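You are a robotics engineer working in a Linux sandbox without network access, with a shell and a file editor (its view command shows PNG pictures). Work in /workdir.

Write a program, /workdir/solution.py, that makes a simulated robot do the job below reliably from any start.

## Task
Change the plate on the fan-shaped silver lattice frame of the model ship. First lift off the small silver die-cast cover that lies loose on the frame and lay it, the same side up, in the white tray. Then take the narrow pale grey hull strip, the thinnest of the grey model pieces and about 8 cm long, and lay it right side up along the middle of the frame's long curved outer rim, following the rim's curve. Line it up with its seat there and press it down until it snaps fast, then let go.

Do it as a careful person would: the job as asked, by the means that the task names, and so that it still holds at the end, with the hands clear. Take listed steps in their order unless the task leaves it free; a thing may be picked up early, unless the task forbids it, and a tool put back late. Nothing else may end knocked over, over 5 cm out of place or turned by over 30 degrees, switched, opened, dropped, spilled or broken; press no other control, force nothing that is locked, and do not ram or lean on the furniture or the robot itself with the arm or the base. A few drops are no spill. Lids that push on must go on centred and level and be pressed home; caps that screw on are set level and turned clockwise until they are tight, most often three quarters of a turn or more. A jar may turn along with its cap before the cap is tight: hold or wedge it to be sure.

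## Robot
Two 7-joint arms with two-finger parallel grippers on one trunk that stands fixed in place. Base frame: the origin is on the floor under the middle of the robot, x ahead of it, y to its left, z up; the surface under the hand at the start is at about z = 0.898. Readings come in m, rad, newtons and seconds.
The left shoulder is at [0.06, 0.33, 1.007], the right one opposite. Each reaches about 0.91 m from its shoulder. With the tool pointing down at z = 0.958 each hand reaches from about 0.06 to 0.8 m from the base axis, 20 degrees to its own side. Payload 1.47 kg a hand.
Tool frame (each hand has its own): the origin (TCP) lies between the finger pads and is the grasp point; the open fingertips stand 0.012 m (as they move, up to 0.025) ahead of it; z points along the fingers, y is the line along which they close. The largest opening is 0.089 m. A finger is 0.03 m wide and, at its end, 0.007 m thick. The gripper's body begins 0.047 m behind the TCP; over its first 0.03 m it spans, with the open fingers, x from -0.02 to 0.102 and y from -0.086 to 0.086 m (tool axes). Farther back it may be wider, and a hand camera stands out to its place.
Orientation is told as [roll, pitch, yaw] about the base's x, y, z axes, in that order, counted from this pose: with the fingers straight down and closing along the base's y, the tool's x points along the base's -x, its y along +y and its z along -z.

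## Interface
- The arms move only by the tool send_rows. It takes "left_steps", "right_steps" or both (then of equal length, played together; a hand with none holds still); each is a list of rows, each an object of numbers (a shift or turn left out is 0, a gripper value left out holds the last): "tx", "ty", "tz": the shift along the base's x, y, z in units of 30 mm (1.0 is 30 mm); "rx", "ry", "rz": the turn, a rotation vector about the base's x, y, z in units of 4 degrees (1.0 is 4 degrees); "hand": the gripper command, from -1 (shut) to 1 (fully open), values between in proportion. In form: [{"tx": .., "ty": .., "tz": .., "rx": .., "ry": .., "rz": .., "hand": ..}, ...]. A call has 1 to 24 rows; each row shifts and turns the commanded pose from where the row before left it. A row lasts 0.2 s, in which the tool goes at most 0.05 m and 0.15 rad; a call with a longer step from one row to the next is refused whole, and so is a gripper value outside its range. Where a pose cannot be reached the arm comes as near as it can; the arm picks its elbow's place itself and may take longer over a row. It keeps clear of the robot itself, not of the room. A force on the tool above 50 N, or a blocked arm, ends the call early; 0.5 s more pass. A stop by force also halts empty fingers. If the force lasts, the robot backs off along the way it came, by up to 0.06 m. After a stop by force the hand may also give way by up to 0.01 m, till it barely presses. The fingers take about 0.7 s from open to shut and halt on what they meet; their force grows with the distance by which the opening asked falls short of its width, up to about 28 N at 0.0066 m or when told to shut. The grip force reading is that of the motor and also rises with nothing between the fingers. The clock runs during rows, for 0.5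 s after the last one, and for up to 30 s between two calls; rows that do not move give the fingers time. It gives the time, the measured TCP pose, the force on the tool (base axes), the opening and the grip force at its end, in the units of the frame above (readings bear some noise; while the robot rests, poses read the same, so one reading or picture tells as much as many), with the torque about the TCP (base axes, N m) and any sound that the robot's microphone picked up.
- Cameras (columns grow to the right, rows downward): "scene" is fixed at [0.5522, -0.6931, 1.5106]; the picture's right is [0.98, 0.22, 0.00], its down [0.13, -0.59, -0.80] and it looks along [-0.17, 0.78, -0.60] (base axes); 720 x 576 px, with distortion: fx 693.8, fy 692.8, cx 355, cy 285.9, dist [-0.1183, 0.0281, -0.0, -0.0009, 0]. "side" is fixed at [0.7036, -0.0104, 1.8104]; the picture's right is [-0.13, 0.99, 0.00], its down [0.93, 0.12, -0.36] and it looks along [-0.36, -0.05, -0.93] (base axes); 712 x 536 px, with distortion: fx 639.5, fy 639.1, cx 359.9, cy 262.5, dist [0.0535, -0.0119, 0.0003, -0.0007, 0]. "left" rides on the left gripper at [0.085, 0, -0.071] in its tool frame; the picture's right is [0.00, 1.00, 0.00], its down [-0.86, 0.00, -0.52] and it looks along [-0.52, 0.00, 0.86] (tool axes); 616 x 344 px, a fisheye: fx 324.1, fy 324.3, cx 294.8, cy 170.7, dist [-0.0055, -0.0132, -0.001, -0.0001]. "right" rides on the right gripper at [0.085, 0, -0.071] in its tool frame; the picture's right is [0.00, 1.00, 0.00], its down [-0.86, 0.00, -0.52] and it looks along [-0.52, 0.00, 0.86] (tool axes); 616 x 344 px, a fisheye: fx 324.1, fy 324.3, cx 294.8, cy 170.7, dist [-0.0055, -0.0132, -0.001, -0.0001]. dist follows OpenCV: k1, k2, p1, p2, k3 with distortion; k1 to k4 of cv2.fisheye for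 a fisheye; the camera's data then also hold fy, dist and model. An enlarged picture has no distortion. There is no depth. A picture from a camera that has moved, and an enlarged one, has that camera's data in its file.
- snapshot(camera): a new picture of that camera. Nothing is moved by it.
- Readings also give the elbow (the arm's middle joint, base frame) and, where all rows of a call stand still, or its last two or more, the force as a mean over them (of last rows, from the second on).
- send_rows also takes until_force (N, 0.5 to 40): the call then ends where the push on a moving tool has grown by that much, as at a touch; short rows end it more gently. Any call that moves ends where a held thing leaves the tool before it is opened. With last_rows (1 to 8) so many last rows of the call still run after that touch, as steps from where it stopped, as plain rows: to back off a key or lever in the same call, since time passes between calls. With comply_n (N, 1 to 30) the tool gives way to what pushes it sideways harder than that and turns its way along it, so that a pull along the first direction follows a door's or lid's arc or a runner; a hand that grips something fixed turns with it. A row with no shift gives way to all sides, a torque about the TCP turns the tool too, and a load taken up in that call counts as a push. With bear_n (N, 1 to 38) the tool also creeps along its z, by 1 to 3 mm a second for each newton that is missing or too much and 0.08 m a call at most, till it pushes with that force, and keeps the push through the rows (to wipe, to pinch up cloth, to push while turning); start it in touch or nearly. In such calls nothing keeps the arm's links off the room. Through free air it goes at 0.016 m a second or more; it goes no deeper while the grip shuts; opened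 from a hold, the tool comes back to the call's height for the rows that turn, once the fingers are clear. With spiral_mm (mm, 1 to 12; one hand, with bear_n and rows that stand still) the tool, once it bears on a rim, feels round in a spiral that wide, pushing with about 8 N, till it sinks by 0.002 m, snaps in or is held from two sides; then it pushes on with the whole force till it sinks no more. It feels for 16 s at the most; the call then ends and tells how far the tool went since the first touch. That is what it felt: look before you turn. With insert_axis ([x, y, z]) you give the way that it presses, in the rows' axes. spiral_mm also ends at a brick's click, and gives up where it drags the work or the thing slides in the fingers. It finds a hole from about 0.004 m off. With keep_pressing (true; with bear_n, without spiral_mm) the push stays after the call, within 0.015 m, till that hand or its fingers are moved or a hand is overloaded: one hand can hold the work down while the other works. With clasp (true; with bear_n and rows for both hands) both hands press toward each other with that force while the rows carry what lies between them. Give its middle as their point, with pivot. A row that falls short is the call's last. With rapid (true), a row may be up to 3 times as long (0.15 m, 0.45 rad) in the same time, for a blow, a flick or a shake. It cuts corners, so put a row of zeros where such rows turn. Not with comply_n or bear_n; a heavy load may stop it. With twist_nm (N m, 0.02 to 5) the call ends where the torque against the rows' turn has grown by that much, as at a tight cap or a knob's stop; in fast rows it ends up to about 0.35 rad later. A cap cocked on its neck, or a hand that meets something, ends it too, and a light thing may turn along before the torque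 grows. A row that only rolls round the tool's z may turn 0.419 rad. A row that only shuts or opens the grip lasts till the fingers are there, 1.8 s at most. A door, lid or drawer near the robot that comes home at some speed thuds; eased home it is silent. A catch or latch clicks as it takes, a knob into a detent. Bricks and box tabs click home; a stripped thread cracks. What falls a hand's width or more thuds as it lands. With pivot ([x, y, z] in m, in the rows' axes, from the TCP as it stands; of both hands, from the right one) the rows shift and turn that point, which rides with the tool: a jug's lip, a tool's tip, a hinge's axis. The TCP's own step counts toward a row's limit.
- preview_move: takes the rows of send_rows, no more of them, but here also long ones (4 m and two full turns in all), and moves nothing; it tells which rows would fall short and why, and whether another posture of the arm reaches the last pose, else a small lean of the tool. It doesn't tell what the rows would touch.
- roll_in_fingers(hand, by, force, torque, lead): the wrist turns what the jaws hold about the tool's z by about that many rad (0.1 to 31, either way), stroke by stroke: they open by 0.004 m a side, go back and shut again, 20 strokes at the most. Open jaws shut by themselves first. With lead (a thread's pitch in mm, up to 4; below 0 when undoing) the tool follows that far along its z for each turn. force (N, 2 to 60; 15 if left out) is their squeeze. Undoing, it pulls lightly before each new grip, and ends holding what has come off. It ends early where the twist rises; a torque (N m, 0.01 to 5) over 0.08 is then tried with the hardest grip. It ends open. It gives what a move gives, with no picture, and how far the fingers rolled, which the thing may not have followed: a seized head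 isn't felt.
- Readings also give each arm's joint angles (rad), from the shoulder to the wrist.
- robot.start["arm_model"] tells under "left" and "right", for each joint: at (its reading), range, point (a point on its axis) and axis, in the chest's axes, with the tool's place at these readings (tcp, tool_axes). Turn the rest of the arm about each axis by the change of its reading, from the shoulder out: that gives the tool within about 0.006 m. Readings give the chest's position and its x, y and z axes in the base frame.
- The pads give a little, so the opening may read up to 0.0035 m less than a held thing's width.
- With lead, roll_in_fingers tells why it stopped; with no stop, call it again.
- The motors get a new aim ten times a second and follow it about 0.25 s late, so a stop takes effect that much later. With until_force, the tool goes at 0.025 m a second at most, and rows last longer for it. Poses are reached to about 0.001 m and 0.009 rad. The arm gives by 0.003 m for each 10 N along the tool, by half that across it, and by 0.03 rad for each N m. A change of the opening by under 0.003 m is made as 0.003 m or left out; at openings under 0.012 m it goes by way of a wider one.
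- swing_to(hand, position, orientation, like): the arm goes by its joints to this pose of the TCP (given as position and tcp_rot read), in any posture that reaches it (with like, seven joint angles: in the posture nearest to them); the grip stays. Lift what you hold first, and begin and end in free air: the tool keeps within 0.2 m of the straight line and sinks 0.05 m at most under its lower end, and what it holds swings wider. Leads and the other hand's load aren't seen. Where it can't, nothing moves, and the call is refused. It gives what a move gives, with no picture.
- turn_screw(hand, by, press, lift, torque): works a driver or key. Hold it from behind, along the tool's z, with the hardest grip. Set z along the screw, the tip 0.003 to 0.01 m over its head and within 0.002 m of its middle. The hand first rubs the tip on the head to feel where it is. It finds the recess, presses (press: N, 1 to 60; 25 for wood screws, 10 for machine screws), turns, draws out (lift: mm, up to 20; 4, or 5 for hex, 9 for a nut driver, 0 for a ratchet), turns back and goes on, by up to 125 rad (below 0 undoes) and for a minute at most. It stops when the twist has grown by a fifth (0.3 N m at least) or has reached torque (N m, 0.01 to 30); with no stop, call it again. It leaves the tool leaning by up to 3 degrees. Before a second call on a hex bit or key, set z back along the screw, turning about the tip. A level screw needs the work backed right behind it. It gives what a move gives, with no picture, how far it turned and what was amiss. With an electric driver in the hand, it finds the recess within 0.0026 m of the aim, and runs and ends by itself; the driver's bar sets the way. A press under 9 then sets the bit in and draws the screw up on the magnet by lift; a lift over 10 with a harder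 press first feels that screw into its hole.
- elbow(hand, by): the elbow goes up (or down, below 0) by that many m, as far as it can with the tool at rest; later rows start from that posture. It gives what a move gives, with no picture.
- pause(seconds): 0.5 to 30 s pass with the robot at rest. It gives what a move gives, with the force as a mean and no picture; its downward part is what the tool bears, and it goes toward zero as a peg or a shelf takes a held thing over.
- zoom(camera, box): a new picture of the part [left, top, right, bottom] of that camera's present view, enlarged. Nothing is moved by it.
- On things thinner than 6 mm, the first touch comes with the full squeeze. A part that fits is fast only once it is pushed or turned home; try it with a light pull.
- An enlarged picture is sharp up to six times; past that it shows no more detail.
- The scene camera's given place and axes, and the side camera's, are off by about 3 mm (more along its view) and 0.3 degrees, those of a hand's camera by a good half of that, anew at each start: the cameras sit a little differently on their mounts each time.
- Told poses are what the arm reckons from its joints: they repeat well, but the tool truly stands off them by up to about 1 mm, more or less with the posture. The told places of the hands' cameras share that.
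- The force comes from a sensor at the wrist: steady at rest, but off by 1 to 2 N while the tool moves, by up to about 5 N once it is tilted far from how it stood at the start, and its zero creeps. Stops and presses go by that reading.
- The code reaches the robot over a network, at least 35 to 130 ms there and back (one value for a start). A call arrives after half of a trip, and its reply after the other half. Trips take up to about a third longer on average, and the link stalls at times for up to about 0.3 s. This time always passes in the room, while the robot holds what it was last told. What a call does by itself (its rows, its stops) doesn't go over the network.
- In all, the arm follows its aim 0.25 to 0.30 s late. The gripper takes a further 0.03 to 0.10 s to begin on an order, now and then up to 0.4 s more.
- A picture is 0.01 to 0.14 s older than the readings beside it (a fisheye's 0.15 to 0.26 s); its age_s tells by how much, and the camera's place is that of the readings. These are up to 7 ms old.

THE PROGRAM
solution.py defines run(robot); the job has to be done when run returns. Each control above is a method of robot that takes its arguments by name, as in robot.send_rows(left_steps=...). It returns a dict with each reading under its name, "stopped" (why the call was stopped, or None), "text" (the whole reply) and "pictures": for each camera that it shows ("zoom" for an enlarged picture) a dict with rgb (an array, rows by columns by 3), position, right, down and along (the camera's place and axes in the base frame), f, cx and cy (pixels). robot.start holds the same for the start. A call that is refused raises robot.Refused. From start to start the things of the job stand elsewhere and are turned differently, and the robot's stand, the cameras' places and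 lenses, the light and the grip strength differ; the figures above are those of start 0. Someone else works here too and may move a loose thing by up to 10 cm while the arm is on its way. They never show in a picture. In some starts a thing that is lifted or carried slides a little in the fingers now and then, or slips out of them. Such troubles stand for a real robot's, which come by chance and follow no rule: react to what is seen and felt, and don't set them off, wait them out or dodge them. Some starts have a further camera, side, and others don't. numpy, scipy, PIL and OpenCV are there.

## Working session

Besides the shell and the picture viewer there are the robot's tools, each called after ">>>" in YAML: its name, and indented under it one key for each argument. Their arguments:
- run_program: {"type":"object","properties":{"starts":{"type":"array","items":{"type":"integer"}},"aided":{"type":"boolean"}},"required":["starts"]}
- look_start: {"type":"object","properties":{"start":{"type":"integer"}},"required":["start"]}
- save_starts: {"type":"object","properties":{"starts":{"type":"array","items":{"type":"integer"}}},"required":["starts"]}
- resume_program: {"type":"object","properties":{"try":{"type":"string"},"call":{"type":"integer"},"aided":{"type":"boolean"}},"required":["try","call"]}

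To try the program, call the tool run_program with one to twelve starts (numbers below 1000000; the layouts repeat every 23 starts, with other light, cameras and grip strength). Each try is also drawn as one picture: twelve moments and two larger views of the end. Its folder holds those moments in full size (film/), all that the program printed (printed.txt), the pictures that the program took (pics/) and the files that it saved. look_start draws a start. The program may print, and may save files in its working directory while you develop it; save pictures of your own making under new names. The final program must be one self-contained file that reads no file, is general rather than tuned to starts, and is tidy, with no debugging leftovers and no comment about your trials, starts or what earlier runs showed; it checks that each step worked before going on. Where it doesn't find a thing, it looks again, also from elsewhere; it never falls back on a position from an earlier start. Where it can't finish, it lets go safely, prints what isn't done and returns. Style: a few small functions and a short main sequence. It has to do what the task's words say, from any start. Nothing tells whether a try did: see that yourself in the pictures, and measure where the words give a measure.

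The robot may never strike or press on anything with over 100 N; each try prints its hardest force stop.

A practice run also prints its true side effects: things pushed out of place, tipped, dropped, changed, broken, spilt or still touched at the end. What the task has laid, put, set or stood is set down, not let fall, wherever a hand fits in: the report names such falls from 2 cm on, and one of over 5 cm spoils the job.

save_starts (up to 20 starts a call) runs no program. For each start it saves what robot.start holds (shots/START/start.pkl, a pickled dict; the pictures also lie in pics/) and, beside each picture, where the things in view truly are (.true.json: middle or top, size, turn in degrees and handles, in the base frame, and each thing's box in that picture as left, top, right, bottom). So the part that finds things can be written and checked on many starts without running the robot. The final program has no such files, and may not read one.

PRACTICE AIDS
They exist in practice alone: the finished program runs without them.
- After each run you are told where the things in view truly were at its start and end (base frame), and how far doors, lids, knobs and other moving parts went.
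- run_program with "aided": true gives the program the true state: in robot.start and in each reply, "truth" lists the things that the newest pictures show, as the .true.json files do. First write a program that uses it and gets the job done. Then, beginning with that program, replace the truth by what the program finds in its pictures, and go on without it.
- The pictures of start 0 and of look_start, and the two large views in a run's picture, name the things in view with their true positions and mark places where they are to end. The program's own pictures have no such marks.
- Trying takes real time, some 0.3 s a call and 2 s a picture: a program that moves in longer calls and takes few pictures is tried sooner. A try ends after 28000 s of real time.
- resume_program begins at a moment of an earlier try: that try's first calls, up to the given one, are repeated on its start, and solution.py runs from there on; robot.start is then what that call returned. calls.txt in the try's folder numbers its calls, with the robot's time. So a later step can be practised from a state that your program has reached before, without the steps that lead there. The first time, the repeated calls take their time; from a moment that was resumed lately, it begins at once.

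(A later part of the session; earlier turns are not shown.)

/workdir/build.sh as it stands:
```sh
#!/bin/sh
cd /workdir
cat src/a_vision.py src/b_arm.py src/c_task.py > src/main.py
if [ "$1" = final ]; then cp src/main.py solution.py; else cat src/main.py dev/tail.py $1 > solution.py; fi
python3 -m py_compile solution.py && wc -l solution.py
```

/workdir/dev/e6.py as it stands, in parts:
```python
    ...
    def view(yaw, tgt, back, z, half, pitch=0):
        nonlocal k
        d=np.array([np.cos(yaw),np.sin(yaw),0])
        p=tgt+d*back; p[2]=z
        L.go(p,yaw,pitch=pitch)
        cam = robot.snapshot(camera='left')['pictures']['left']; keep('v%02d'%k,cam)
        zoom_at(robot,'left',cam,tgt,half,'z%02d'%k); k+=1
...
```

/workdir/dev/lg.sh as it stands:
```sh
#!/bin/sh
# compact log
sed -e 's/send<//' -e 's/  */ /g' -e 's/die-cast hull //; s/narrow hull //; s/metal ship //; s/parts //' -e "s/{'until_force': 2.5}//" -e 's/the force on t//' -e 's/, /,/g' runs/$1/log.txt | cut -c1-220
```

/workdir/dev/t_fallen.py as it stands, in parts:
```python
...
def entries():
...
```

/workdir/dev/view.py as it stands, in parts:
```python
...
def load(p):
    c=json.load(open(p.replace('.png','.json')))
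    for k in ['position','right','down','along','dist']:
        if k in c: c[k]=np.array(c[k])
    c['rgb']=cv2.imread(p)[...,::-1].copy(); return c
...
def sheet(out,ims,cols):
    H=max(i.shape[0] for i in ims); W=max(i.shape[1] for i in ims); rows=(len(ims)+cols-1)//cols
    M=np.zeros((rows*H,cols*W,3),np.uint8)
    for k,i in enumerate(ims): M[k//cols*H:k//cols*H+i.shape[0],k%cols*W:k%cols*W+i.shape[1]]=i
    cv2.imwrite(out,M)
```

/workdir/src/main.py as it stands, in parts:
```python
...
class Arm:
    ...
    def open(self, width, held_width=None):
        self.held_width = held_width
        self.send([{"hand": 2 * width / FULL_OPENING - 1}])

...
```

```bash
cd /workdir && grep -n "COVER_WIDTH" src_v*/c_task.py runs/0[1-5]*_start*/solution.py | awk -F: '{sub(/_start.*/,"",$1); $2=""; print}' | grep -i "grip\|hold\|open" | sort -u | head -30; python3 dev/slides.py | cut -c1-330 | tail -22
```

```text
runs/019      arm.grip(COVER_WIDTH, COVER_WIDTH)
runs/020      arm.grip(COVER_WIDTH, COVER_WIDTH)
runs/021      arm.grip(COVER_WIDTH, COVER_WIDTH)
runs/022      arm.grip(COVER_WIDTH, COVER_WIDTH)
runs/023      arm.grip(COVER_WIDTH, COVER_WIDTH)
runs/024      arm.grip(COVER_WIDTH, COVER_WIDTH)
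runs/025      arm.grip(COVER_WIDTH, COVER_WIDTH)
runs/026      arm.grip(COVER_WIDTH, COVER_WIDTH)
runs/027      arm.grip(COVER_WIDTH, COVER_WIDTH)
runs/028      arm.grip(COVER_WIDTH, COVER_WIDTH)
runs/029      arm.grip(COVER_WIDTH, COVER_WIDTH)
runs/030      arm.grip(COVER_WIDTH, COVER_WIDTH)
runs/031      arm.grip(COVER_WIDTH, COVER_WIDTH)
runs/032      arm.grip(COVER_WIDTH, COVER_WIDTH)
runs/033      arm.grip(COVER_WIDTH, COVER_WIDTH)
runs/034      arm.grip(COVER_WIDTH, COVER_WIDTH)
runs/035      arm.grip(COVER_WIDTH, COVER_WIDTH)
runs/036      arm.grip(COVER_WIDTH, COVER_WIDTH)
runs/037      arm.grip(COVER_WIDTH, COVER_WIDTH)
runs/038      arm.grip(COVER_WIDTH, COVER_WIDTH)
runs/039      arm.grip(COVER_WIDTH, COVER_WIDTH)
runs/040      arm.grip(COVER_WIDTH, COVER_WIDTH)
runs/041      arm.grip(COVER_WIDTH, COVER_WIDTH)
runs/042      arm.grip(COVER_WIDTH, COVER_WIDTH)
runs/043      arm.grip(COVER_WIDTH, COVER_WIDTH)
runs/044      arm.grip(COVER_WIDTH, COVER_WIDTH)
runs/045      arm.grip(COVER_WIDTH, COVER_WIDTH)
runs/046      arm.grip(COVER_WIDTH, COVER_WIDTH)
runs/047      arm.grip(COVER_WIDTH, COVER_WIDTH)
runs/048      arm.grip(COVER_WIDTH, COVER_WIDTH)
040_start24 c:slide[-3,1,-21]@1 LOST@2 | c:LOST@4 | c:LOST@2 | c:LOST@1 | c:slide[-2,0,-2]@6 slide[-2,-1,0]@18 20s | s:LOST@5
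040_start31 c:LOST@4 | c:slide[-4,-1,-2]@8 18s | s:11s
040_start32 c:slide[1,1,-3]@10 slide[-1,-1,3]@18 20s | s:12s
040_start33 c:slide[1,1,-3]@7 18s | s:12s
040_start34 c:21s | s:LOST@4 | s:LOST@6
043_start32 sP:5s | s:LOST@4 | sP:5s | s:slide[-1,6,-19]@2 3s | s:11s | sP:6s
044_start32 sP:10s | sP:LOST@5 | sP:9s | sP:LOST@4 | sP:9s | sP:9s
045_start32 sP:6s | sP:LOST@2 | sP:LOST@2 | sP:4s | sP:2s | sP:LOST@1 | sP:LOST@2 | sP:4s
046_start32 sP:7s | sP:4s | sP:LOST@4
047_start32 s:slide[1,0,-6]@9 LOST@17 | s:LOST@9
049_start32 s:9s | sP:LOST@12 | s:LOST@2 | s:LOST@4 | s:9s | sP:11s | s:LOST@3 | s:13s
050_start0 s:10s | sP:11s | s:9s | sP:12s | s:15s | sP:10s | s:15s | sP:10s | s:10s | sP:10s | s:9s | sP:LOST@9 | s:10s | sP:10s | s:15s | sP:10s | s:10s | sP:12s | s:9s | sP:10s
050_start7 s:LOST@3 | s:10s | sP:LOST@9 | s:10s | sP:10s | s:LOST@8
051_start46 c:21s | s:LOST@6 | s:12s | s:9s | s:13s | s:LOST@5 | s:1s | s:17s | s:7s | s:slide[1,0,3]@13 15s | s:8s | s:13s | s:7s
051_start48 c:LOST@1 | c:LOST@1 | c:LOST@5 | c:LOST@4 | c:18s | s:7s | s:LOST@6 | s:16s | s:6s | s:13s | s:9s | s:15s | s:6s | s:LOST@5 | s:8s | s:LOST@5 | s:6s
051_start51 c:slide[0,-3,0]@18 20s | s:8s | s:15s | s:6s | s:5s | s:1s
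054_start51 s:15s | s:12s | sP:10s | s:13s | sP:10s | s:13s | sP:10s | s:14s | sP:10s | s:14s | sP:LOST@8
055_start0 s:10s | sP:13s | s:14s | sP:LOST@12 | s:14s | sP:13s | s:13s | sP:13s | s:14s | sP:12s | s:12s | s:14s | s:9s | sP:LOST@11
055_start2 s:10s | sP:13s | s:13s | sP:LOST@12 | s:13s | sP:11s | s:13s | sP:LOST@10 | s:13s | sP:12s | s:13s | sP:LOST@12 | s:14s | sP:LOST@12 | s:14s | sP:12s | s:13s | sP:LOST@11
056_start0 s:10s | sP:12s | s:10s | sP:12s | s:9s | sP:12s | s:9s | sP:LOST@11 | s:13s | sP:12s | s:9s | sP:12s | s:11s | sP:LOST@11 | s:13s | sP:LOST@12 | s:14s | sP:12s | s:12s | sP:LOST@11 | s:slide[2,-2,0]@6 13s
059_start7 c:16s | c:16s | c:LOST@8 | c:16s | c:17s | c:LOST@4
060_start30 c:13s | c:slide[1,0,-14]@2 11s | c:slide[2,-1,-13]@2 11s | c:13s | c:14s | c:13s | c:LOST@4 | c:slide[2,-2,-14]@7 LOST@8 | c:12s | c:14s | c:14s | c:14s | c:slide[-1,-1,-15]@2 10s | c:14s
```

```bash
cd /workdir && cat dev/coverset.py | head -40; cat dev/t_cover.py | head -40; grep -h "find_cover" runs/0[3-6]*/log.txt | grep -o "\['[0-9.]*" | tr -d "['" | sort | uniq -c | tr '\n' ';'
```

```text
import re,ast
def coverset():
    out=[]
    for run in sorted(glob.glob('runs/01[78]_start*')):
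        ps=sorted(glob.glob(run+'/pics/*_right.png'))[1:]
        ls=[l for l in open(run+'/log.txt') if l.startswith(('DROP','RESET'))]
        for p,l in zip(ps,ls):
            m=re.search(r'(\[.*?\]) (\S+) (\S+)',l); out.append((p,np.array(ast.literal_eval(m[1])),float(m[2]),float(m[3]),l[:4]))
    for s,c,y,t in [(6,(.573,-.08,.908),-92,28),(2,(.671,-.048,.909),-91,0),(3,(.705,-.054,.909),-92,0),(5,(.657,-.004,.909),-93,0),(7,(.489,-.12,.903),-112,0),(1,(.707,-.006,.909),-92,0)]:
        out.append((sorted(glob.glob(f'runs/016_start{s}/pics/*_right.png'))[1 if s==6 else 2],np.array(c),y,t,'DROP'))
    return out
exec(open('/workdir/dev/t_blob2.py').read().split("def ev(args)")[0])
_bm=best_matches; LAST=[]
def best_matches(*a):
    r=_bm(*a); LAST[:]=r; return r
_old=trays
rows=[]
for p,c,y,t,tray in cases():
    q=find_cover(load(p),tray,pose_at(c+[0.04,0,0]))
    tr=max([s for r,s in LAST if np.linalg.norm(r[:2,3]-c[:2])<0.02]+[0]); fa=max([(s,np.linalg.norm(r[:2,3]-c[:2])) for r,s in LAST if np.linalg.norm(r[:2,3]-c[:2])>0.02]+[(0,0)])
    if q is None: print(p[5:24],'NONE',round(tr,2)); continue
    e=(q[:2,3]-c[:2])@pose_at((0,0,0),np.radians(y+90))[:2,:2]*1000; dy=np.degrees(wrap(2*(yaw_of(q)-np.radians(y+90))))/2
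    rows.append((tr,fa[0],*e,dy))
    if tr-fa[0]<0.15 or abs(e[0])>4 or abs(dy)>5: print(p[5:24],t,'true %.2f false %.2f@%.0f'%(tr,fa[0],fa[1]*1000),e.round(1),round(dy))
R=np.array(rows); print(len(R),np.percentile(R,[0,10,50,90,100],axis=0).round(2))
      1 0.44;      1 0.45;      1 0.47;      1 0.49;      1 0.61;      3 0.63;      1 0.64;      1 0.69;      1 0.70;      2 0.71;      1 0.73;      3 0.74;      1 0.76;      3 0.77;      2 0.79;      2 0.80;      1 0.82;      1 0.83;      1 0.84;      1 0.85;      2 0.86;      1 0.87;      4 0.88;      6 0.89;      9 0.90;     11 0.91;      9 0.92;     17 0.93;      5 0.94;     10 0.95;      6 0.96;      4 0.97;      2 0.98;      1 0.99;
```

```bash
cd /workdir && sh dev/lg.sh 058_start1 | awk '/left the tool/{c++} c>=1' | grep -v "find tray\|snapshot\|find frame" | cut -c1-130 | tail -120 | head -90; cat dev/t_fallen3.py
```

```text
232 300.5 R follow n=11 p=[549.5,-100.9,1118.3] rot=[-0.1,0.2,-0.1] F=[-0.3,-0.5,0.2] op=34.0 g=0 
 fit frame (568.1 -54.6 906.5 | 0.00 0.00 -0.02) -> (577.6 -47.4 910.5 | -0.26 -0.02 -0.24) 0.87
 fit frame (568.1 -54.6 906.5 | 0.00 0.00 -0.02) -> (569.8 -52.2 905.7 | 0.01 0.03 -0.06) 0.93
 fit frame (568.1 -54.6 906.5 | 0.00 0.00 -0.02) -> (569.8 -47.1 907.9 | -0.14 -0.09 -0.19) 0.94
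 fit frame (568.1 -54.6 906.5 | 0.00 0.00 -0.02) -> (572.7 -53.5 908.5 | -0.05 0.02 -0.14) 0.79
 findb strip (120.1 312.1 901.3 | 0.00 0.00 -59.36) 0.41 0.39
 findb strip (791.5 219.4 901.6 | -0.02 0.00 72.30) 0.78 0.72
 findb strip (839.7 -2.3 901.3 | -0.00 0.00 18.74) 0.59 0.36
237 zoom {'camera': 'left','box': [150,303,209,332]}
 findZ strip (790.4 216.1 901.1 | 0.33 0.67 -114.40) 0.40 0.22
 findZ UPT (796.5 213.5 900.9 | 1.03 -0.51 -112.47) 0.42 0.39
 findZ strip (790.4 216.1 901.1 | 0.33 0.67 -114.40) 0.40 0.22
 findZ UPT (796.5 213.5 900.9 | 1.03 -0.51 -112.47) 0.42 0.39
238 zoom {'camera': 'left','box': [151,307,208,336]}
 findZ strip (788.1 217.1 901.1 | 2.34 2.60 -114.25) 0.39 0.38
 findZ UPT (805.6 215.9 899.6 | -1.81 -9.71 75.33) 0.37 0.36
 findZ strip (788.1 217.1 901.1 | 2.34 2.60 -114.25) 0.39 0.38
 findZ UPT (805.6 215.9 899.6 | -1.81 -9.71 75.33) 0.37 0.36
239 zoom {'camera': 'side','box': [238,498,313,536]}
 findZ strip (780.3 -26.1 901.3 | -0.09 0.11 -0.95) 0.49 0.42
 findZ UPT (776.5 -51.2 900.6 | 0.43 -0.28 178.36) 0.45 0.41
 findZ strip (780.3 -26.1 901.3 | -0.09 0.11 -0.95) 0.49 0.42
 findZ UPT (776.5 -51.2 900.6 | 0.43 -0.28 178.36) 0.45 0.41
240 zoom {'camera': 'left','box': [210,247,288,286]}
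 findZ strip (624.2 410.1 901.2 | 1.69 -26.64 177.32) 0.50 0.49
 findZ UPT (625.2 400.5 900.3 | -0.70 -26.67 -178.55) 0.47 0.46
 findZ strip (624.2 410.1 901.2 | 1.69 -26.64 177.32) 0.50 0.49
 findZ UPT (625.2 400.5 900.3 | -0.70 -26.67 -178.55) 0.47 0.46
241 zoom {'camera': 'left','box': [217,247,296,286]}
 findZ strip (624.1 422.5 901.2 | 1.58 -25.54 177.47) 0.51 0.50
 findZ UPT (625.0 412.2 900.4 | -1.07 -25.57 -178.02) 0.47 0.47
 findZ strip (624.1 422.5 901.2 | 1.58 -25.54 177.47) 0.51 0.50
 findZ UPT (625.0 412.2 900.4 | -1.07 -25.57 -178.02) 0.47 0.47
242 zoom {'camera': 'scene','box': [629,406,716,449]}
 findZ strip (138.8 324.4 901.4 | 0.14 -0.24 -59.53) 0.40 0.38
 findZ UPT (160.2 337.3 900.5 | -0.77 0.02 -57.77) 0.42 0.41
 findZ strip (138.8 324.4 901.4 | 0.14 -0.24 -59.53) 0.40 0.38
 findZ UPT (160.2 337.3 900.5 | -0.77 0.02 -57.77) 0.42 0.41
243 311.2 R follow n=11 p=[330.2,-448.0,1168.3] rot=[-0.4,-0.1,0.0] F=[-0.2,-0.3,0.2] op=34.0 g=0 
244 313.9 L follow n=6 p=[400.8,251.0,1118.5] rot=[0.2,-0.3,0.0] F=[0.2,-0.2,0.0] op=88.7 g=0 
 fit frame (568.1 -54.6 906.5 | 0.00 0.00 -0.02) -> (577.6 -47.4 910.5 | -0.25 -0.01 -0.25) 0.88
 fit frame (568.1 -54.6 906.5 | 0.00 0.00 -0.02) -> (568.2 -54.7 906.7 | 0.03 -0.01 -0.04) 0.91
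 fit frame (568.1 -54.6 906.5 | 0.00 0.00 -0.02) -> (570.3 -47.9 907.1 | -0.12 -0.09 -0.19) 0.94
 fit frame (568.1 -54.6 906.5 | 0.00 0.00 -0.02) -> (572.6 -53.5 908.5 | -0.05 0.02 -0.15) 0.94
 findb strip (118.9 311.4 901.3 | 0.00 0.00 -59.35) 0.41 0.35
 findb strip (620.1 -165.6 900.4 | -0.00 -0.06 178.50) 0.53 0.51
 findb strip (702.1 -196.2 902.1 | -0.01 -0.04 -35.92) 0.58 0.28
 findb strip (839.7 -2.4 901.3 | -0.00 0.00 18.78) 0.60 0.47
249 zoom {'camera': 'side','box': [238,498,313,536]}
 findZ strip (780.3 -26.7 901.3 | -0.09 0.11 -0.96) 0.49 0.42
 findZ UPT (776.5 -50.3 900.6 | 0.42 -0.28 178.38) 0.43 0.41
 findZ strip (780.3 -26.7 901.3 | -0.09 0.11 -0.96) 0.49 0.42
 findZ UPT (776.5 -50.3 900.6 | 0.42 -0.28 178.38) 0.43 0.41
250 zoom {'camera': 'left','box': [18,254,79,285]}
 findZ strip (724.9 -162.5 902.2 | 0.28 13.43 132.27) 0.41 0.36
 findZ UPT (699.2 -203.1 901.5 | -0.26 -15.69 -30.70) 0.37 0.35
 findZb strip (724.9 -162.5 902.2 | 0.28 13.43 132.27) 0.41 0.36
 findZb UPT (699.2 -203.1 901.5 | -0.26 -15.69 -30.70) 0.37 0.35
251 zoom {'camera': 'right','box': [428,239,498,274]}
 findZ strip (621.5 -199.5 901.5 | -3.98 -24.53 -174.67) 0.44 0.37
 findZ UPT (622.5 -194.1 900.5 | -7.90 -24.07 -168.34) 0.52 0.50
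 findZb strip (621.5 -199.5 901.5 | -3.98 -24.53 -174.67) 0.44 0.37
 findZb UPT (622.5 -194.1 900.5 | -7.90 -24.07 -168.34) 0.52 0.50
252 zoom {'camera': 'right','box': [534,238,586,265]}
 findZ strip (621.7 103.7 901.3 | -6.79 -24.30 -170.65) 0.49 0.49
 findZ UPT (622.6 104.2 900.5 | -10.02 -23.66 -165.18) 0.51 0.48
 findZb strip (621.7 103.7 901.3 | -6.79 -24.30 -170.65) 0.49 0.49
 findZb UPT (622.6 104.2 900.5 | -10.02 -23.66 -165.18) 0.51 0.48
253 zoom {'camera': 'right','box': [416,241,486,276]}
 findZ strip (621.3 -215.2 901.4 | -4.22 -24.44 -174.30) 0.40 0.38
 findZ UPT (622.3 -194.3 900.5 | -9.08 -24.05 -166.64) 0.53 0.44
 findZb strip (621.3 -215.2 901.4 | -4.22 -24.44 -174.30) 0.40 0.38
 findZb UPT (622.3 -194.3 900.5 | -9.08 -24.05 -166.64) 0.53 0.44
254 zoom {'camera': 'right','box': [370,243,445,280]}
 findZ strip (621.2 -267.2 901.7 | -4.24 -24.26 -174.33) 0.49 0.41
 findZ UPT (622.5 -262.3 900.5 | -3.68 -24.31 -174.44) 0.51 0.48
 findZ strip (621.2 -267.2 901.7 | -4.24 -24.26 -174.33) 0.49 0.41
 findZ UPT (622.5 -262.3 900.5 | -3.68 -24.31 -174.44) 0.51 0.48
255 324.4 L follow n=6 p=[328.9,450.8,1168.1] rot=[0.0,0.2,-0.2] F=[-0.3,0.1,0.1] op=88.7 g=0 
256 327.5 R follow n=8 p=[299.6,-150.1,1117.4] rot=[0.4,-0.1,0.0] F=[-0.1,-0.1,0.0] op=34.0 g=0 
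 fit frame (568.1 -54.6 906.5 | 0.00 0.00 -0.02) -> (577.6 -47.3 910.5 | -0.25 -0.02 -0.24) 0.87
 fit frame (568.1 -54.6 906.5 | 0.00 0.00 -0.02) -> (568.2 -53.0 905.7 | -0.06 0.06 -0.13) 0.71
 fit frame (568.1 -54.6 906.5 | 0.00 0.00 -0.02) -> (569.9 -46.7 907.7 | -0.14 -0.08 -0.12) 0.94
 fit frame (568.1 -54.6 906.5 | 0.00 0.00 -0.02) -> (572.6 -53.5 908.5 | -0.05 0.02 -0.16) 0.94
 findb strip (122.1 313.3 901.3 | 0.00 0.00 -59.28) 0.40 0.35
 findb strip (621.1 74.1 899.8 | -0.01 0.08 -1.54) 0.57 0.57
 findb strip (793.3 219.3 901.3 | -0.02 -0.00 71.89) 0.80 0.54
 findb strip (229.9 -280.2 901.3 | -0.00 0.00 -1.04) 0.64 0.60
261 zoom {'camera': 'left','box': [149,305,208,334]}
 findZ strip (787.8 218.9 901.3 | 3.67 0.36 -114.27) 0.37 0.22
import pickle,glob,sys
exec(open('/workdir/dev/t_fallen.py').read().split("def one")[0])
def one(i):
    e=E[i]; c=np.array(e['truth'][0]); out=[]
    for cam in [k for k in ('near',e['side'],'scene') if k in e['zoom']]:
        fr=conf(e['full'][cam],e['frame']); z=e['zoom'][cam]; row=[]
        for view in (z,blanked(z,fr)):
          for raised in (0,9*MM):
            r=[(s,sh is UPTURNED,np.linalg.norm((p@shifted(-1.55*MM,3.2*MM*(1 if sh is UPTURNED else -1)))[:2,3]-c[:2])) for sh in (STRIP,UPTURNED) for p,s in candidates(view,sh,c[:2],0.075,raised,0.1)]
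            t=max([x for x in r if x[2]<0.016],default=(0,0,0)); f=max([x[0] for x in r if x[2]>=0.016],default=0)
            row.append('%2.0f%s%2.0f/%2.0f'%(t[0]*99,',' if t[1]==(e['truth'][2]>90) else '!',t[2]*1000,f*99))
        out.append(' '.join(row))
    return '%-6s %3d %4.1f '%(e['name'],e['truth'][2],(c[2]-TABLE_Z)*1000)+' | '.join(out[:2])
if __name__=='__main__':
    cv2.setNumThreads(1); E=[e for e in entries() if e['truth'][0][2]>0.902 or e['name'] in ('46/11','53/0','46/1','48/8','51/3')]
    P='/workdir/runs/058_start1/pics/'
    E.append(dict(name='058/1',truth=([0.5065,0.037,0.908],0,177),side='left',frame=pose_at((0.5706,-0.0483,0.905)),full={'near':load(P+'082_left.png')},zoom={'near':load(P+'083_zoom.png')}))
    with Pool() as p: print('\n'.join(p.map(one,range(len(E)))))
```

```bash
cd /workdir && ./build.sh >/dev/null && python3 dev/t_fallen3.py; cat dev/t_fallen.py | head -30; cat dev/x_fallen.py
```

```text
46/0   170  8.0  0! 0/48  0! 0/39 72, 5/ 6 70, 4/ 4 |  0! 0/49  0! 0/49 80, 7/47 79, 4/ 0
46/1   178  1.0 91, 2/ 0 89, 2/ 0 91, 2/ 0 89, 2/ 0 | 92, 3/ 0 92, 3/ 0 92, 3/ 0 92, 3/ 0
46/2   170  7.0 74, 2/46 67, 2/55 68, 4/21 64! 3/23 | 72, 2/35 70, 3/52 83, 2/44 83, 2/48
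46/4   177 10.0 73, 2/47 75, 2/45 38,14/ 0  0! 0/26 |  0! 0/51 44! 5/47 68, 4/ 1 60, 3/ 0
46/5   169  8.0 71, 3/46 58! 7/47 73, 5/ 0 71, 3/35 | 74, 3/51 71, 3/46 80, 4/ 0 78, 3/38
46/7   169  8.0 76, 2/48 72, 2/49 72, 3/24 70, 2/24 | 74, 3/49 77, 2/49 83, 3/47 82, 2/45
46/9   169  8.0 72, 3/46 74, 3/45 78, 2/46 70, 2/ 0 | 80, 3/53 78, 2/42 81, 3/39 80, 2/42
46/11  178  1.0  0! 0/61  0! 0/62 72, 2/61 59, 5/62 |  0! 0/52  0! 0/55 79, 2/52 74, 5/49
48/1   177 10.0 77, 1/45 77, 2/44 74, 1/ 1 72, 2/28 | 79, 1/42 77, 1/42 80, 1/ 0 78, 1/ 0
48/3   166  9.0 54, 7/51 71, 2/50 66, 0/ 0 65, 2/ 1 | 79, 2/44 66, 6/42 78, 1/ 1 71, 1/ 3
48/5   167  9.0 57, 6/49 68, 5/50 65, 0/ 7 67, 2/ 8 | 80, 0/40 72, 3/43 80, 0/ 1 68, 3/ 1
48/7   160  9.0  0! 0/49  0! 0/51 66, 2/19 68, 3/14 |  0! 0/45  0! 0/46 66! 2/ 1 79, 2/ 1
48/8     0  1.0 96, 1/ 0 91, 2/20 96, 1/ 0 91, 2/20 | 95, 1/ 0 95, 2/ 0 95, 1/ 0 95, 2/ 0
48/9    16  8.0 65, 7/49 67, 6/44 68, 1/ 4 73, 3/ 2 | 56, 7/44 66, 7/46 70, 1/ 3 62, 7/ 2
48/11  163  7.0 64, 2/44 66! 6/44 87, 3/ 1 86, 3/21 |  0! 0/44  0! 0/45 86, 3/ 2 89, 3/ 3
51/0   177 10.0  0! 0/53  0! 0/58 49, 3/14 41, 1/14 |  0! 0/44  0! 0/47 56, 3/ 0 54, 2/35
51/1   177 10.0 64, 2/48 61, 1/51 77, 2/ 8 75, 2/ 9 |  0! 0/60 38,15/47 80, 3/ 6 79, 1/ 6
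51/3     0  1.0 84, 4/53 79, 3/42 93, 4/35 87, 3/ 2 | 81, 4/56 77, 3/54 96, 4/40 94, 3/54
51/4    14 10.0 64, 4/45 65, 3/45 50, 5/ 0 61, 2/ 0 | 55! 9/46  0, 0/49 80, 6/ 0 82, 4/ 0
51/5    14 10.0 61, 5/52 64, 5/41 40, 8/ 0 47, 6/ 0 | 79, 6/46 79, 4/46 57, 6/ 0 56, 5/ 0
53/0     0  1.0 48! 2/49  0, 0/49 86, 2/38 82, 2/23 | 67, 3/47 61, 2/46 89, 3/ 0 88, 2/ 1
058/1  177 10.0  0! 0/53  0! 0/48  0! 0/43 48! 6/24
import pickle,glob,sys
exec(open('/workdir/dev/view.py').read())
from multiprocessing import Pool
def entries():
    out=[]
    for f in sorted(glob.glob('/workdir/runs/*/fallen.pkl')):
        last=None
        for k,e in enumerate(pickle.load(open(f,'rb'))):
            c=e['truth'][0]
            if last is not None and np.linalg.norm(np.subtract(c,last))<0.003: continue
            last=c; e['name']='%s/%d'%(f.split('start')[1].split('/')[0],k); out.append(e)
    return out
def conf(pic,frame):
    seen,share=fit(pic,FRAME,frame,20*MM,lift=4*MM,tilt=0.005); return seen if share>0.5 else frame
def cands(picture, shape, centre, radius, lift, tilt):
    grid, view = top_view(picture, TABLE_Z + shape.height, centre, radius, shape.cell)
    view += 3 * (np.indices(view.shape).sum(axis=0) % 2)
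    for guess, likeness in best_matches(grid, shape, lambda s: cv2.matchTemplate(view, s, cv2.TM_CCOEFF_NORMED)):
        pose, share = best(fit(picture, shape, start, 3 * shape.cell, lift=lift, tilt=tilt) for start in (guess, guess @ HALF_TURN))
        yield pose, share, likeness
def one(i):
    e=E[i]; c=np.array(e['truth'][0]); out=[]
    for cam in ('near',e['side'],'scene'):
        fr=conf(e['full'][cam],e['frame']); z=e['zoom'][cam]; row=[]
        for tilt in (0.005,0.1):
            for view in (z,blanked(z,fr)):
                r=[(s*l**.5,s,l,sh is UPTURNED,np.linalg.norm(p[:2,3]-c[:2])<0.016) for sh in (STRIP,UPTURNED) for p,s,l in cands(view,sh,c[:2],0.075,3*MM,tilt)]
                t=max([x for x in r if x[4]],default=(0,0,0,0,0)); f=max([x[0] for x in r if not x[4]],default=0)
                row.append('%2.0f,%2.0f%s/%2.0f'%(t[1]*99,t[2]*99,' ' if t[3]==(e['truth'][2]>90) else '!',f*99))
        out.append(' '.join(row))

import pickle, zlib
def truth(bench):
    for c in ('left','right'): bench.look(c)
    return _SEEN['narrow hull strip']
def keep(p): return {k:v for k,v in p.items() if k!='grey'}
def _run(robot):
    bench=Bench(robot); rng=np.random.default_rng(zlib.crc32(robot.start['pictures']['scene']['rgb'].tobytes()))
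    move_cover(bench)
    frame = bench.locate(FRAME); home=strip=bench.locate(STRIP, lambda: search_strip(bench, frame))
    arm=bench.nearer_arm(frame,home); data=[]
    for k in range(12):
        try:
            try:
                held,shape=pick_strip(bench,arm,strip,frame); note='picked'
            except Missed:
                if arm.held_width: raise
                note='UNSEEN'; f,_=bench.confirm(arm.side,FRAME,frame)
                spot,clear=grip_spot(strip@shifted(x=2*MM),f); arm.open(16*MM)
                arm.move(at_height(arm.grip_pose(spot), TABLE_Z + FINGER_LENGTH + 20 * MM), 10 * MM); arm.touch_down(); arm.grip(STRIP_WIDTH, 3.7 * MM)
            note+=' depth %.1f op %.1f'%((arm.tips[2]-TABLE_Z)*1000,arm.opening*1000)
            arm.rise(arm.z+19*MM,4*MM)
            if _SEEN['narrow hull strip'][0][2]>0.9225 or abs(_SEEN['narrow hull strip'][2]-90)<80:
                arm.set_down(arm.grip_pose(home)); note+=' -> home %s'%(truth(bench),); kind='home'
            else:
                kind=rng.choice(['sight','seat','any','any'])
                place={'sight':frame@shifted(x=-33*MM),'seat':frame@SEAT@shifted(*rng.uniform(-7,7,2)*MM),
                       'any':frame@shifted(rng.uniform(-0.12,0),rng.uniform(-0.02,0.13))@turned((0,0,rng.normal()*0.6))}[kind]
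                hand=at_height(arm.grip_pose(place@turned((0,0,rng.normal()*0.1))),arm.z)
                arm.move(hand,20*MM)
                tip=hand@shifted(z=-FINGER_LENGTH)
                arm.move(shifted(z=4*MM)@tip@turned((rng.choice([-0.5,0,0.5]),0,0))@shifted(z=FINGER_LENGTH))
                arm.open(30*MM)
        except Missed:
            note+=' MISSED op %.1f'%(arm.opening*1000); kind='slip'
        arm.let_go(); arm.open(FULL_OPENING); arm.hover(level(arm.pose),0.12)
        c,yaw,tilt=truth(bench); strip=pose_at(c,np.radians(yaw+90)); hand=arm.pose
        frame=bench.locate(FRAME); entry=dict(truth=(c,yaw,tilt),frame=frame,side=arm.side,hand=hand,kind=kind,full={},zoom={})
        for cam in bench.cameras:
            entry['full'][cam]=keep(bench.look(cam))
            if cam in ('scene','side',arm.side): entry['zoom'][cam]=keep(bench.zoom(cam,strip))
        arm.open(24*MM); arm.hover(arm.grip_pose(strip),0.058)
        entry['full']['near']=keep(bench.look(arm.side)); entry['zoom']['near']=keep(bench.zoom(arm.side,strip))
        data.append(entry); print('##',k,note,'|',kind,(c,yaw,tilt))
        pickle.dump(data,open('fallen.pkl','wb'))
```

```bash
cd /workdir && python3 - <<'E'
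exec(open('/workdir/dev/view.py').read())
P='runs/058_start1/pics/'
import glob
print([os.path.basename(p) for p in sorted(glob.glob(P+'*.png'))][20:60])
ims=[cv2.imread(P+n) for n in ('082_left.png','083_zoom.png','078_zoom.png')]
print([i.shape for i in ims])
ims=[cv2.resize(i,(640,int(640*i.shape[0]/i.shape[1]))) for i in ims]
sheet('/tmp/a.png',ims,2)
E
```

```text
['076_left.png', '077_side.png', '078_zoom.png', '082_left.png', '083_zoom.png', '090_scene.png', '091_right.png', '092_left.png', '093_side.png', '094_zoom.png', '096_zoom.png', '097_zoom.png', '098_zoom.png', '099_zoom.png', '100_zoom.png', '104_scene.png', '105_right.png', '106_left.png', '107_side.png', '108_zoom.png', '109_zoom.png', '110_zoom.png', '111_zoom.png', '112_zoom.png', '114_zoom.png', '116_scene.png', '117_right.png', '118_left.png', '119_side.png', '120_zoom.png', '121_zoom.png', '122_zoom.png', '126_left.png', '127_zoom.png', '134_scene.png', '135_right.png', '136_left.png', '137_side.png', '138_zoom.png', '139_zoom.png']
[(344, 616, 3), (616, 616, 3), (539, 712, 3)]
```

View /tmp/a.png

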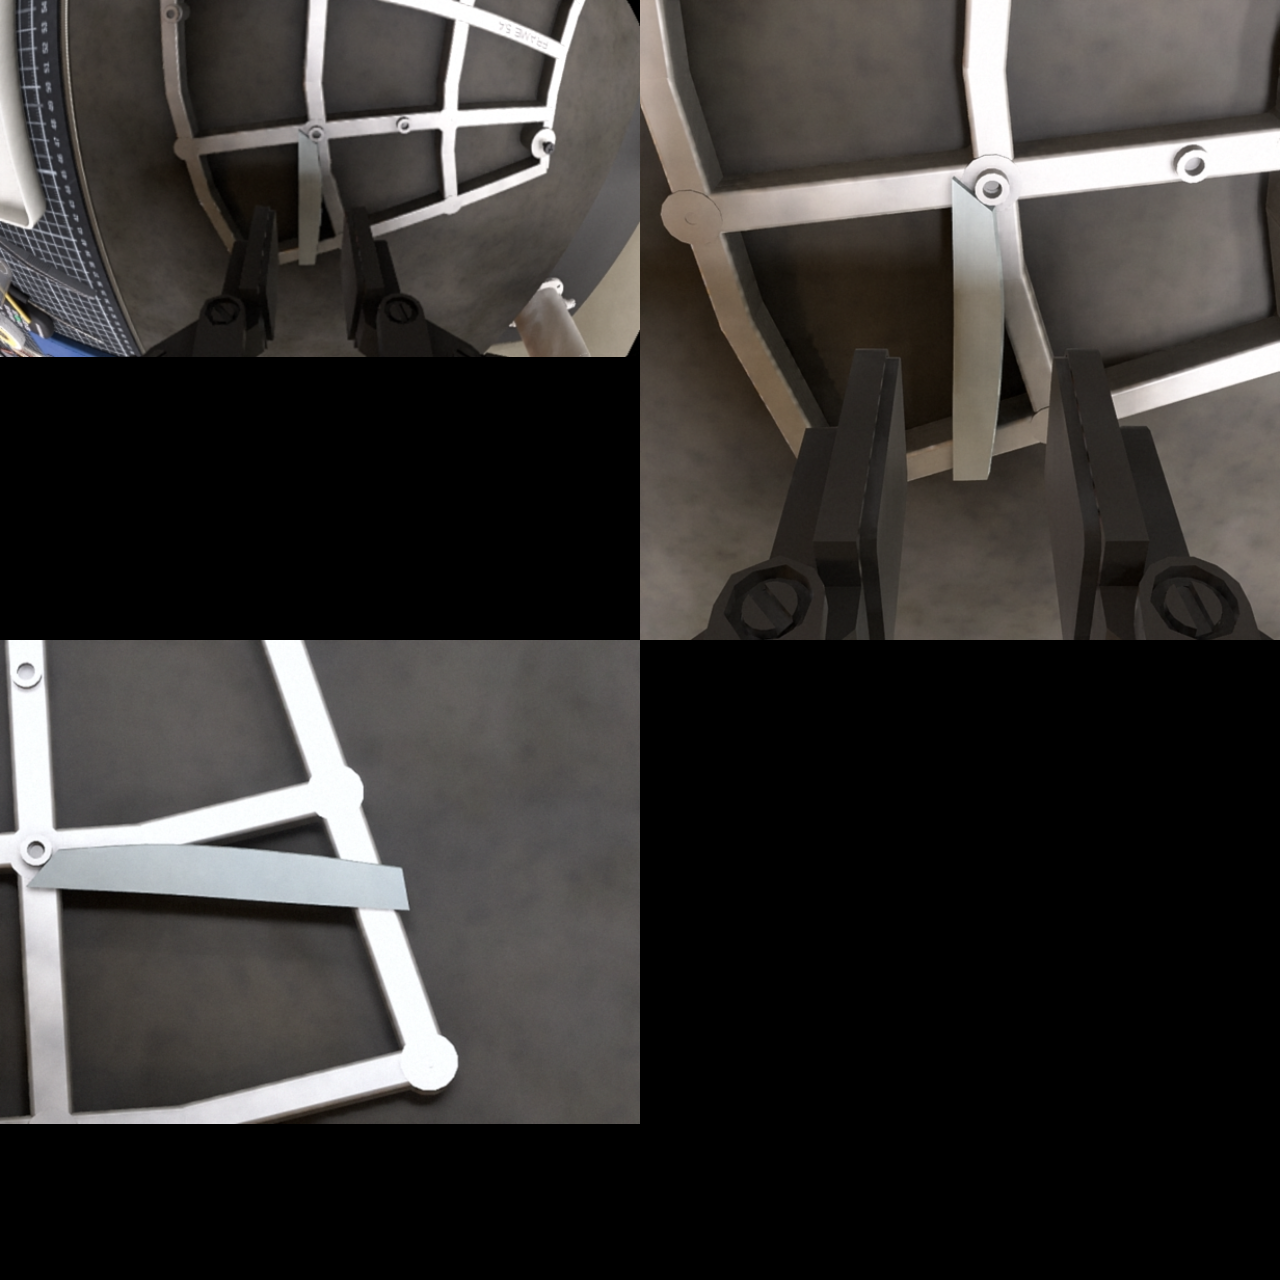

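```bash
cd /workdir && cat dev/t_colour.py | head -30; cat > dev/t_colour2.py <<'E'
exec(open('/workdir/dev/t_fallen.py').read().split("def one")[0])
E=[e for e in entries() if e['truth'][0][2]>0.902 or e['name'] in ('46/11','53/0','46/1','48/8','51/3')]
P='/workdir/runs/058_start1/pics/'
Z=[e['zoom']['near'] for e in E[::2]]+[load(P+'083_zoom.png')]
ims=[]
for z in Z:
    rgb=cv2.GaussianBlur(np.float32(z['rgb']),(0,0),2)
    c=(rgb[...,1]-rgb[...,0]); g=rgb.mean(2)
    r=np.log((rgb[...,1]+10)/(rgb[...,0]+10)); r-=np.median(r)
    v=np.uint8(np.clip(60+r*g*8,0,255))
    ims+= [cv2.resize(z['rgb'][...,::-1],(220,220)),cv2.resize(cv2.cvtColor(v,cv2.COLOR_GRAY2BGR),(220,220))]
sheet('/tmp/a.png',ims,6)
E
python3 dev/t_colour2.py
```

```text
exec(open('dev/view.py').read())
import re
seen=set()
for d in sorted(glob.glob('runs/0[234]*_start*')):
    st=int(d.split('start')[-1])
    if st in seen or not os.path.exists(d+'/log.txt'): continue
    L=open(d+'/log.txt').read()
    m=re.search(r'TRUE narrow hull strip \(\[([^\]]*)\]',L); f=re.search(r'TRUE metal ship frame \(\[([^\]]*)\]',L)
    if not m or not f or not os.path.exists(d+'/pics/000_scene.png'): continue
    s=np.array(eval(m[1])); fr=np.array(eval(f[1]))
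    if s[2]>0.9: continue
    seen.add(st); out=[]
    for cam in ('scene','side','left','right'):
        fn=f'{d}/pics/000_{cam}.png'
        if not os.path.exists(fn): continue
        p=load(fn)
        sp,ss=best(candidates(p,STRIP,s[:2],0.075)); fp,fs=fit(p,FRAME,pose_at((fr[0]+0.088,fr[1],0.907)),0.02,lift=0.003)
        if ss<0.7 or fs<0.4: continue
        def col(P):
            px=project(p,P); ok=(px>=0).all(1)&(px<np.array(p['rgb'].shape[1::-1])-1).all(1); px=px[ok]
            return np.array([map_coordinates(p['rgb'][...,c].astype(float),[px[:,1],px[:,0]],order=1) for c in range(3)]).T
        S=col(np.array([(sp@shifted(-0.002,y))[:3,3] for y in np.linspace(-.025,.025,20)]))
        F=col((FRAME.points-FRAME.normals*0.0034)@fp[:3,:3].T+fp[:3,3]); F=F[F.mean(1)>100]
        T=col(np.array([(sp@shifted(-0.02,y))[:3,3] for y in np.linspace(-.025,.025,20)]))
        r=lambda C:np.log((C[:,1]+C[:,2])/2/C[:,0])*100
        out.append('%s S%3.0f %+.0f F%3.0f %+.0f..%+.0f T%3.0f %+.0f'%(cam[:2],np.median(S),np.median(r(S)),np.median(F),*np.percentile(r(F),[50,95]),np.median(T),np.median(r(T))))
    print(st,' | '.join(out))
```

View /tmp/a.png

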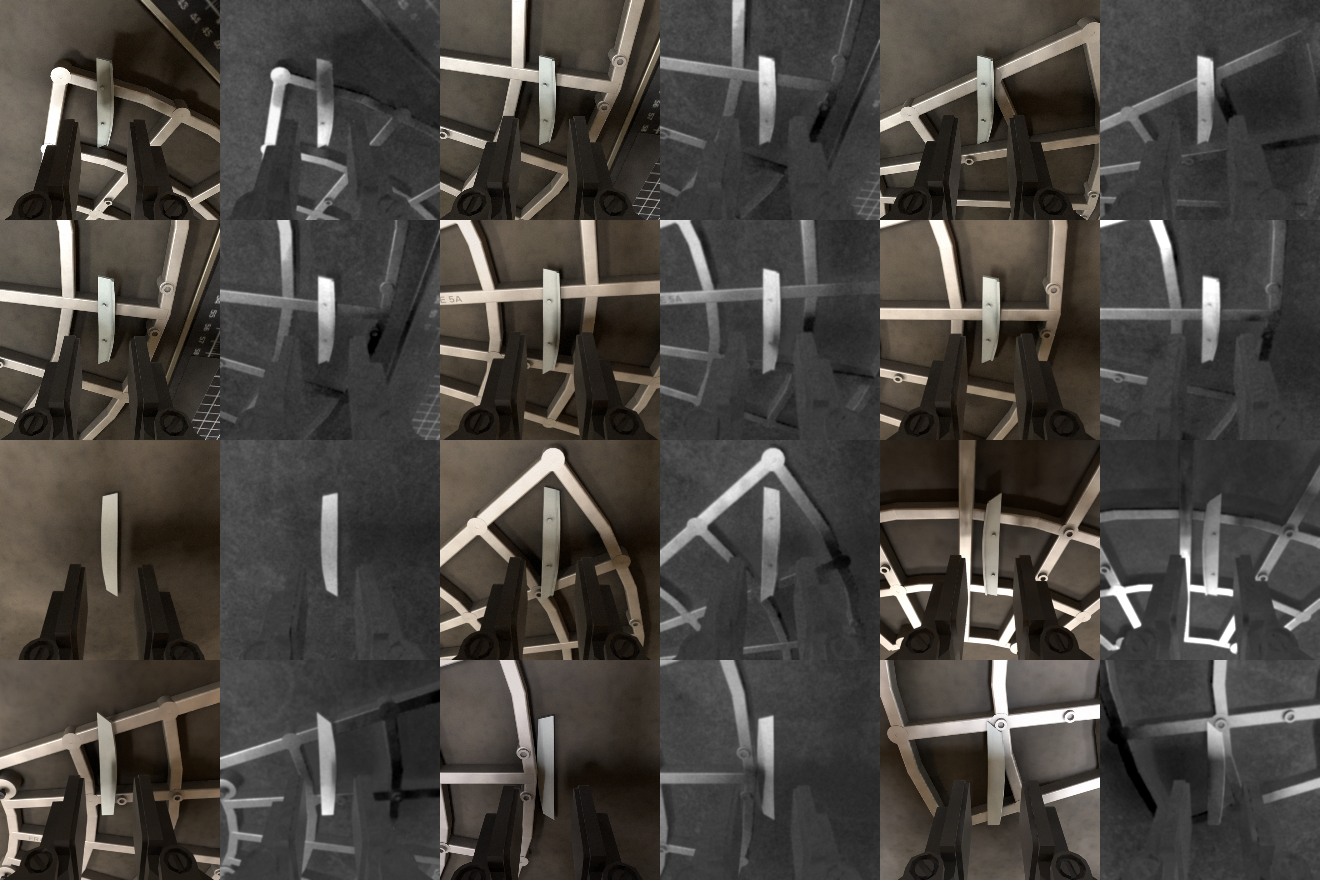

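```bash
cd /workdir && cat > dev/t_colour2.py <<'E'
exec(open('/workdir/dev/t_fallen.py').read().split("def one")[0])
E=[e for e in entries() if e['truth'][0][2]>0.902 or e['name'] in ('46/11','53/0','46/1','48/8','51/3')]
P='/workdir/runs/058_start1/pics/'
Z=[E[i]['zoom']['near'] for i in (0,4,8,14,16,20)]+[load(P+'083_zoom.png'),load(P+'078_zoom.png')]+[E[i]['zoom'][E[i]['side']] for i in (15,19)]+[E[i]['zoom']['scene'] for i in (3,15)]
ims=[]
for z in Z:
    rgb=cv2.GaussianBlur(np.float32(z['rgb']),(0,0),2)
    ims.append(cv2.resize(z['rgb'][...,::-1],(220,220)))
    for a in (0.5,0.65):
        r=rgb@np.array([-a,1,a-1]); g=rgb.mean(2)
        r=r-g*np.median(r/(g+5))
        v=np.uint8(np.clip(60+r*14,0,255))
        ims+= [cv2.resize(cv2.cvtColor(v,cv2.COLOR_GRAY2BGR),(220,220))]
sheet('/tmp/a.png',ims,6)
E
python3 dev/t_colour2.py
```

```text
(no output)
```

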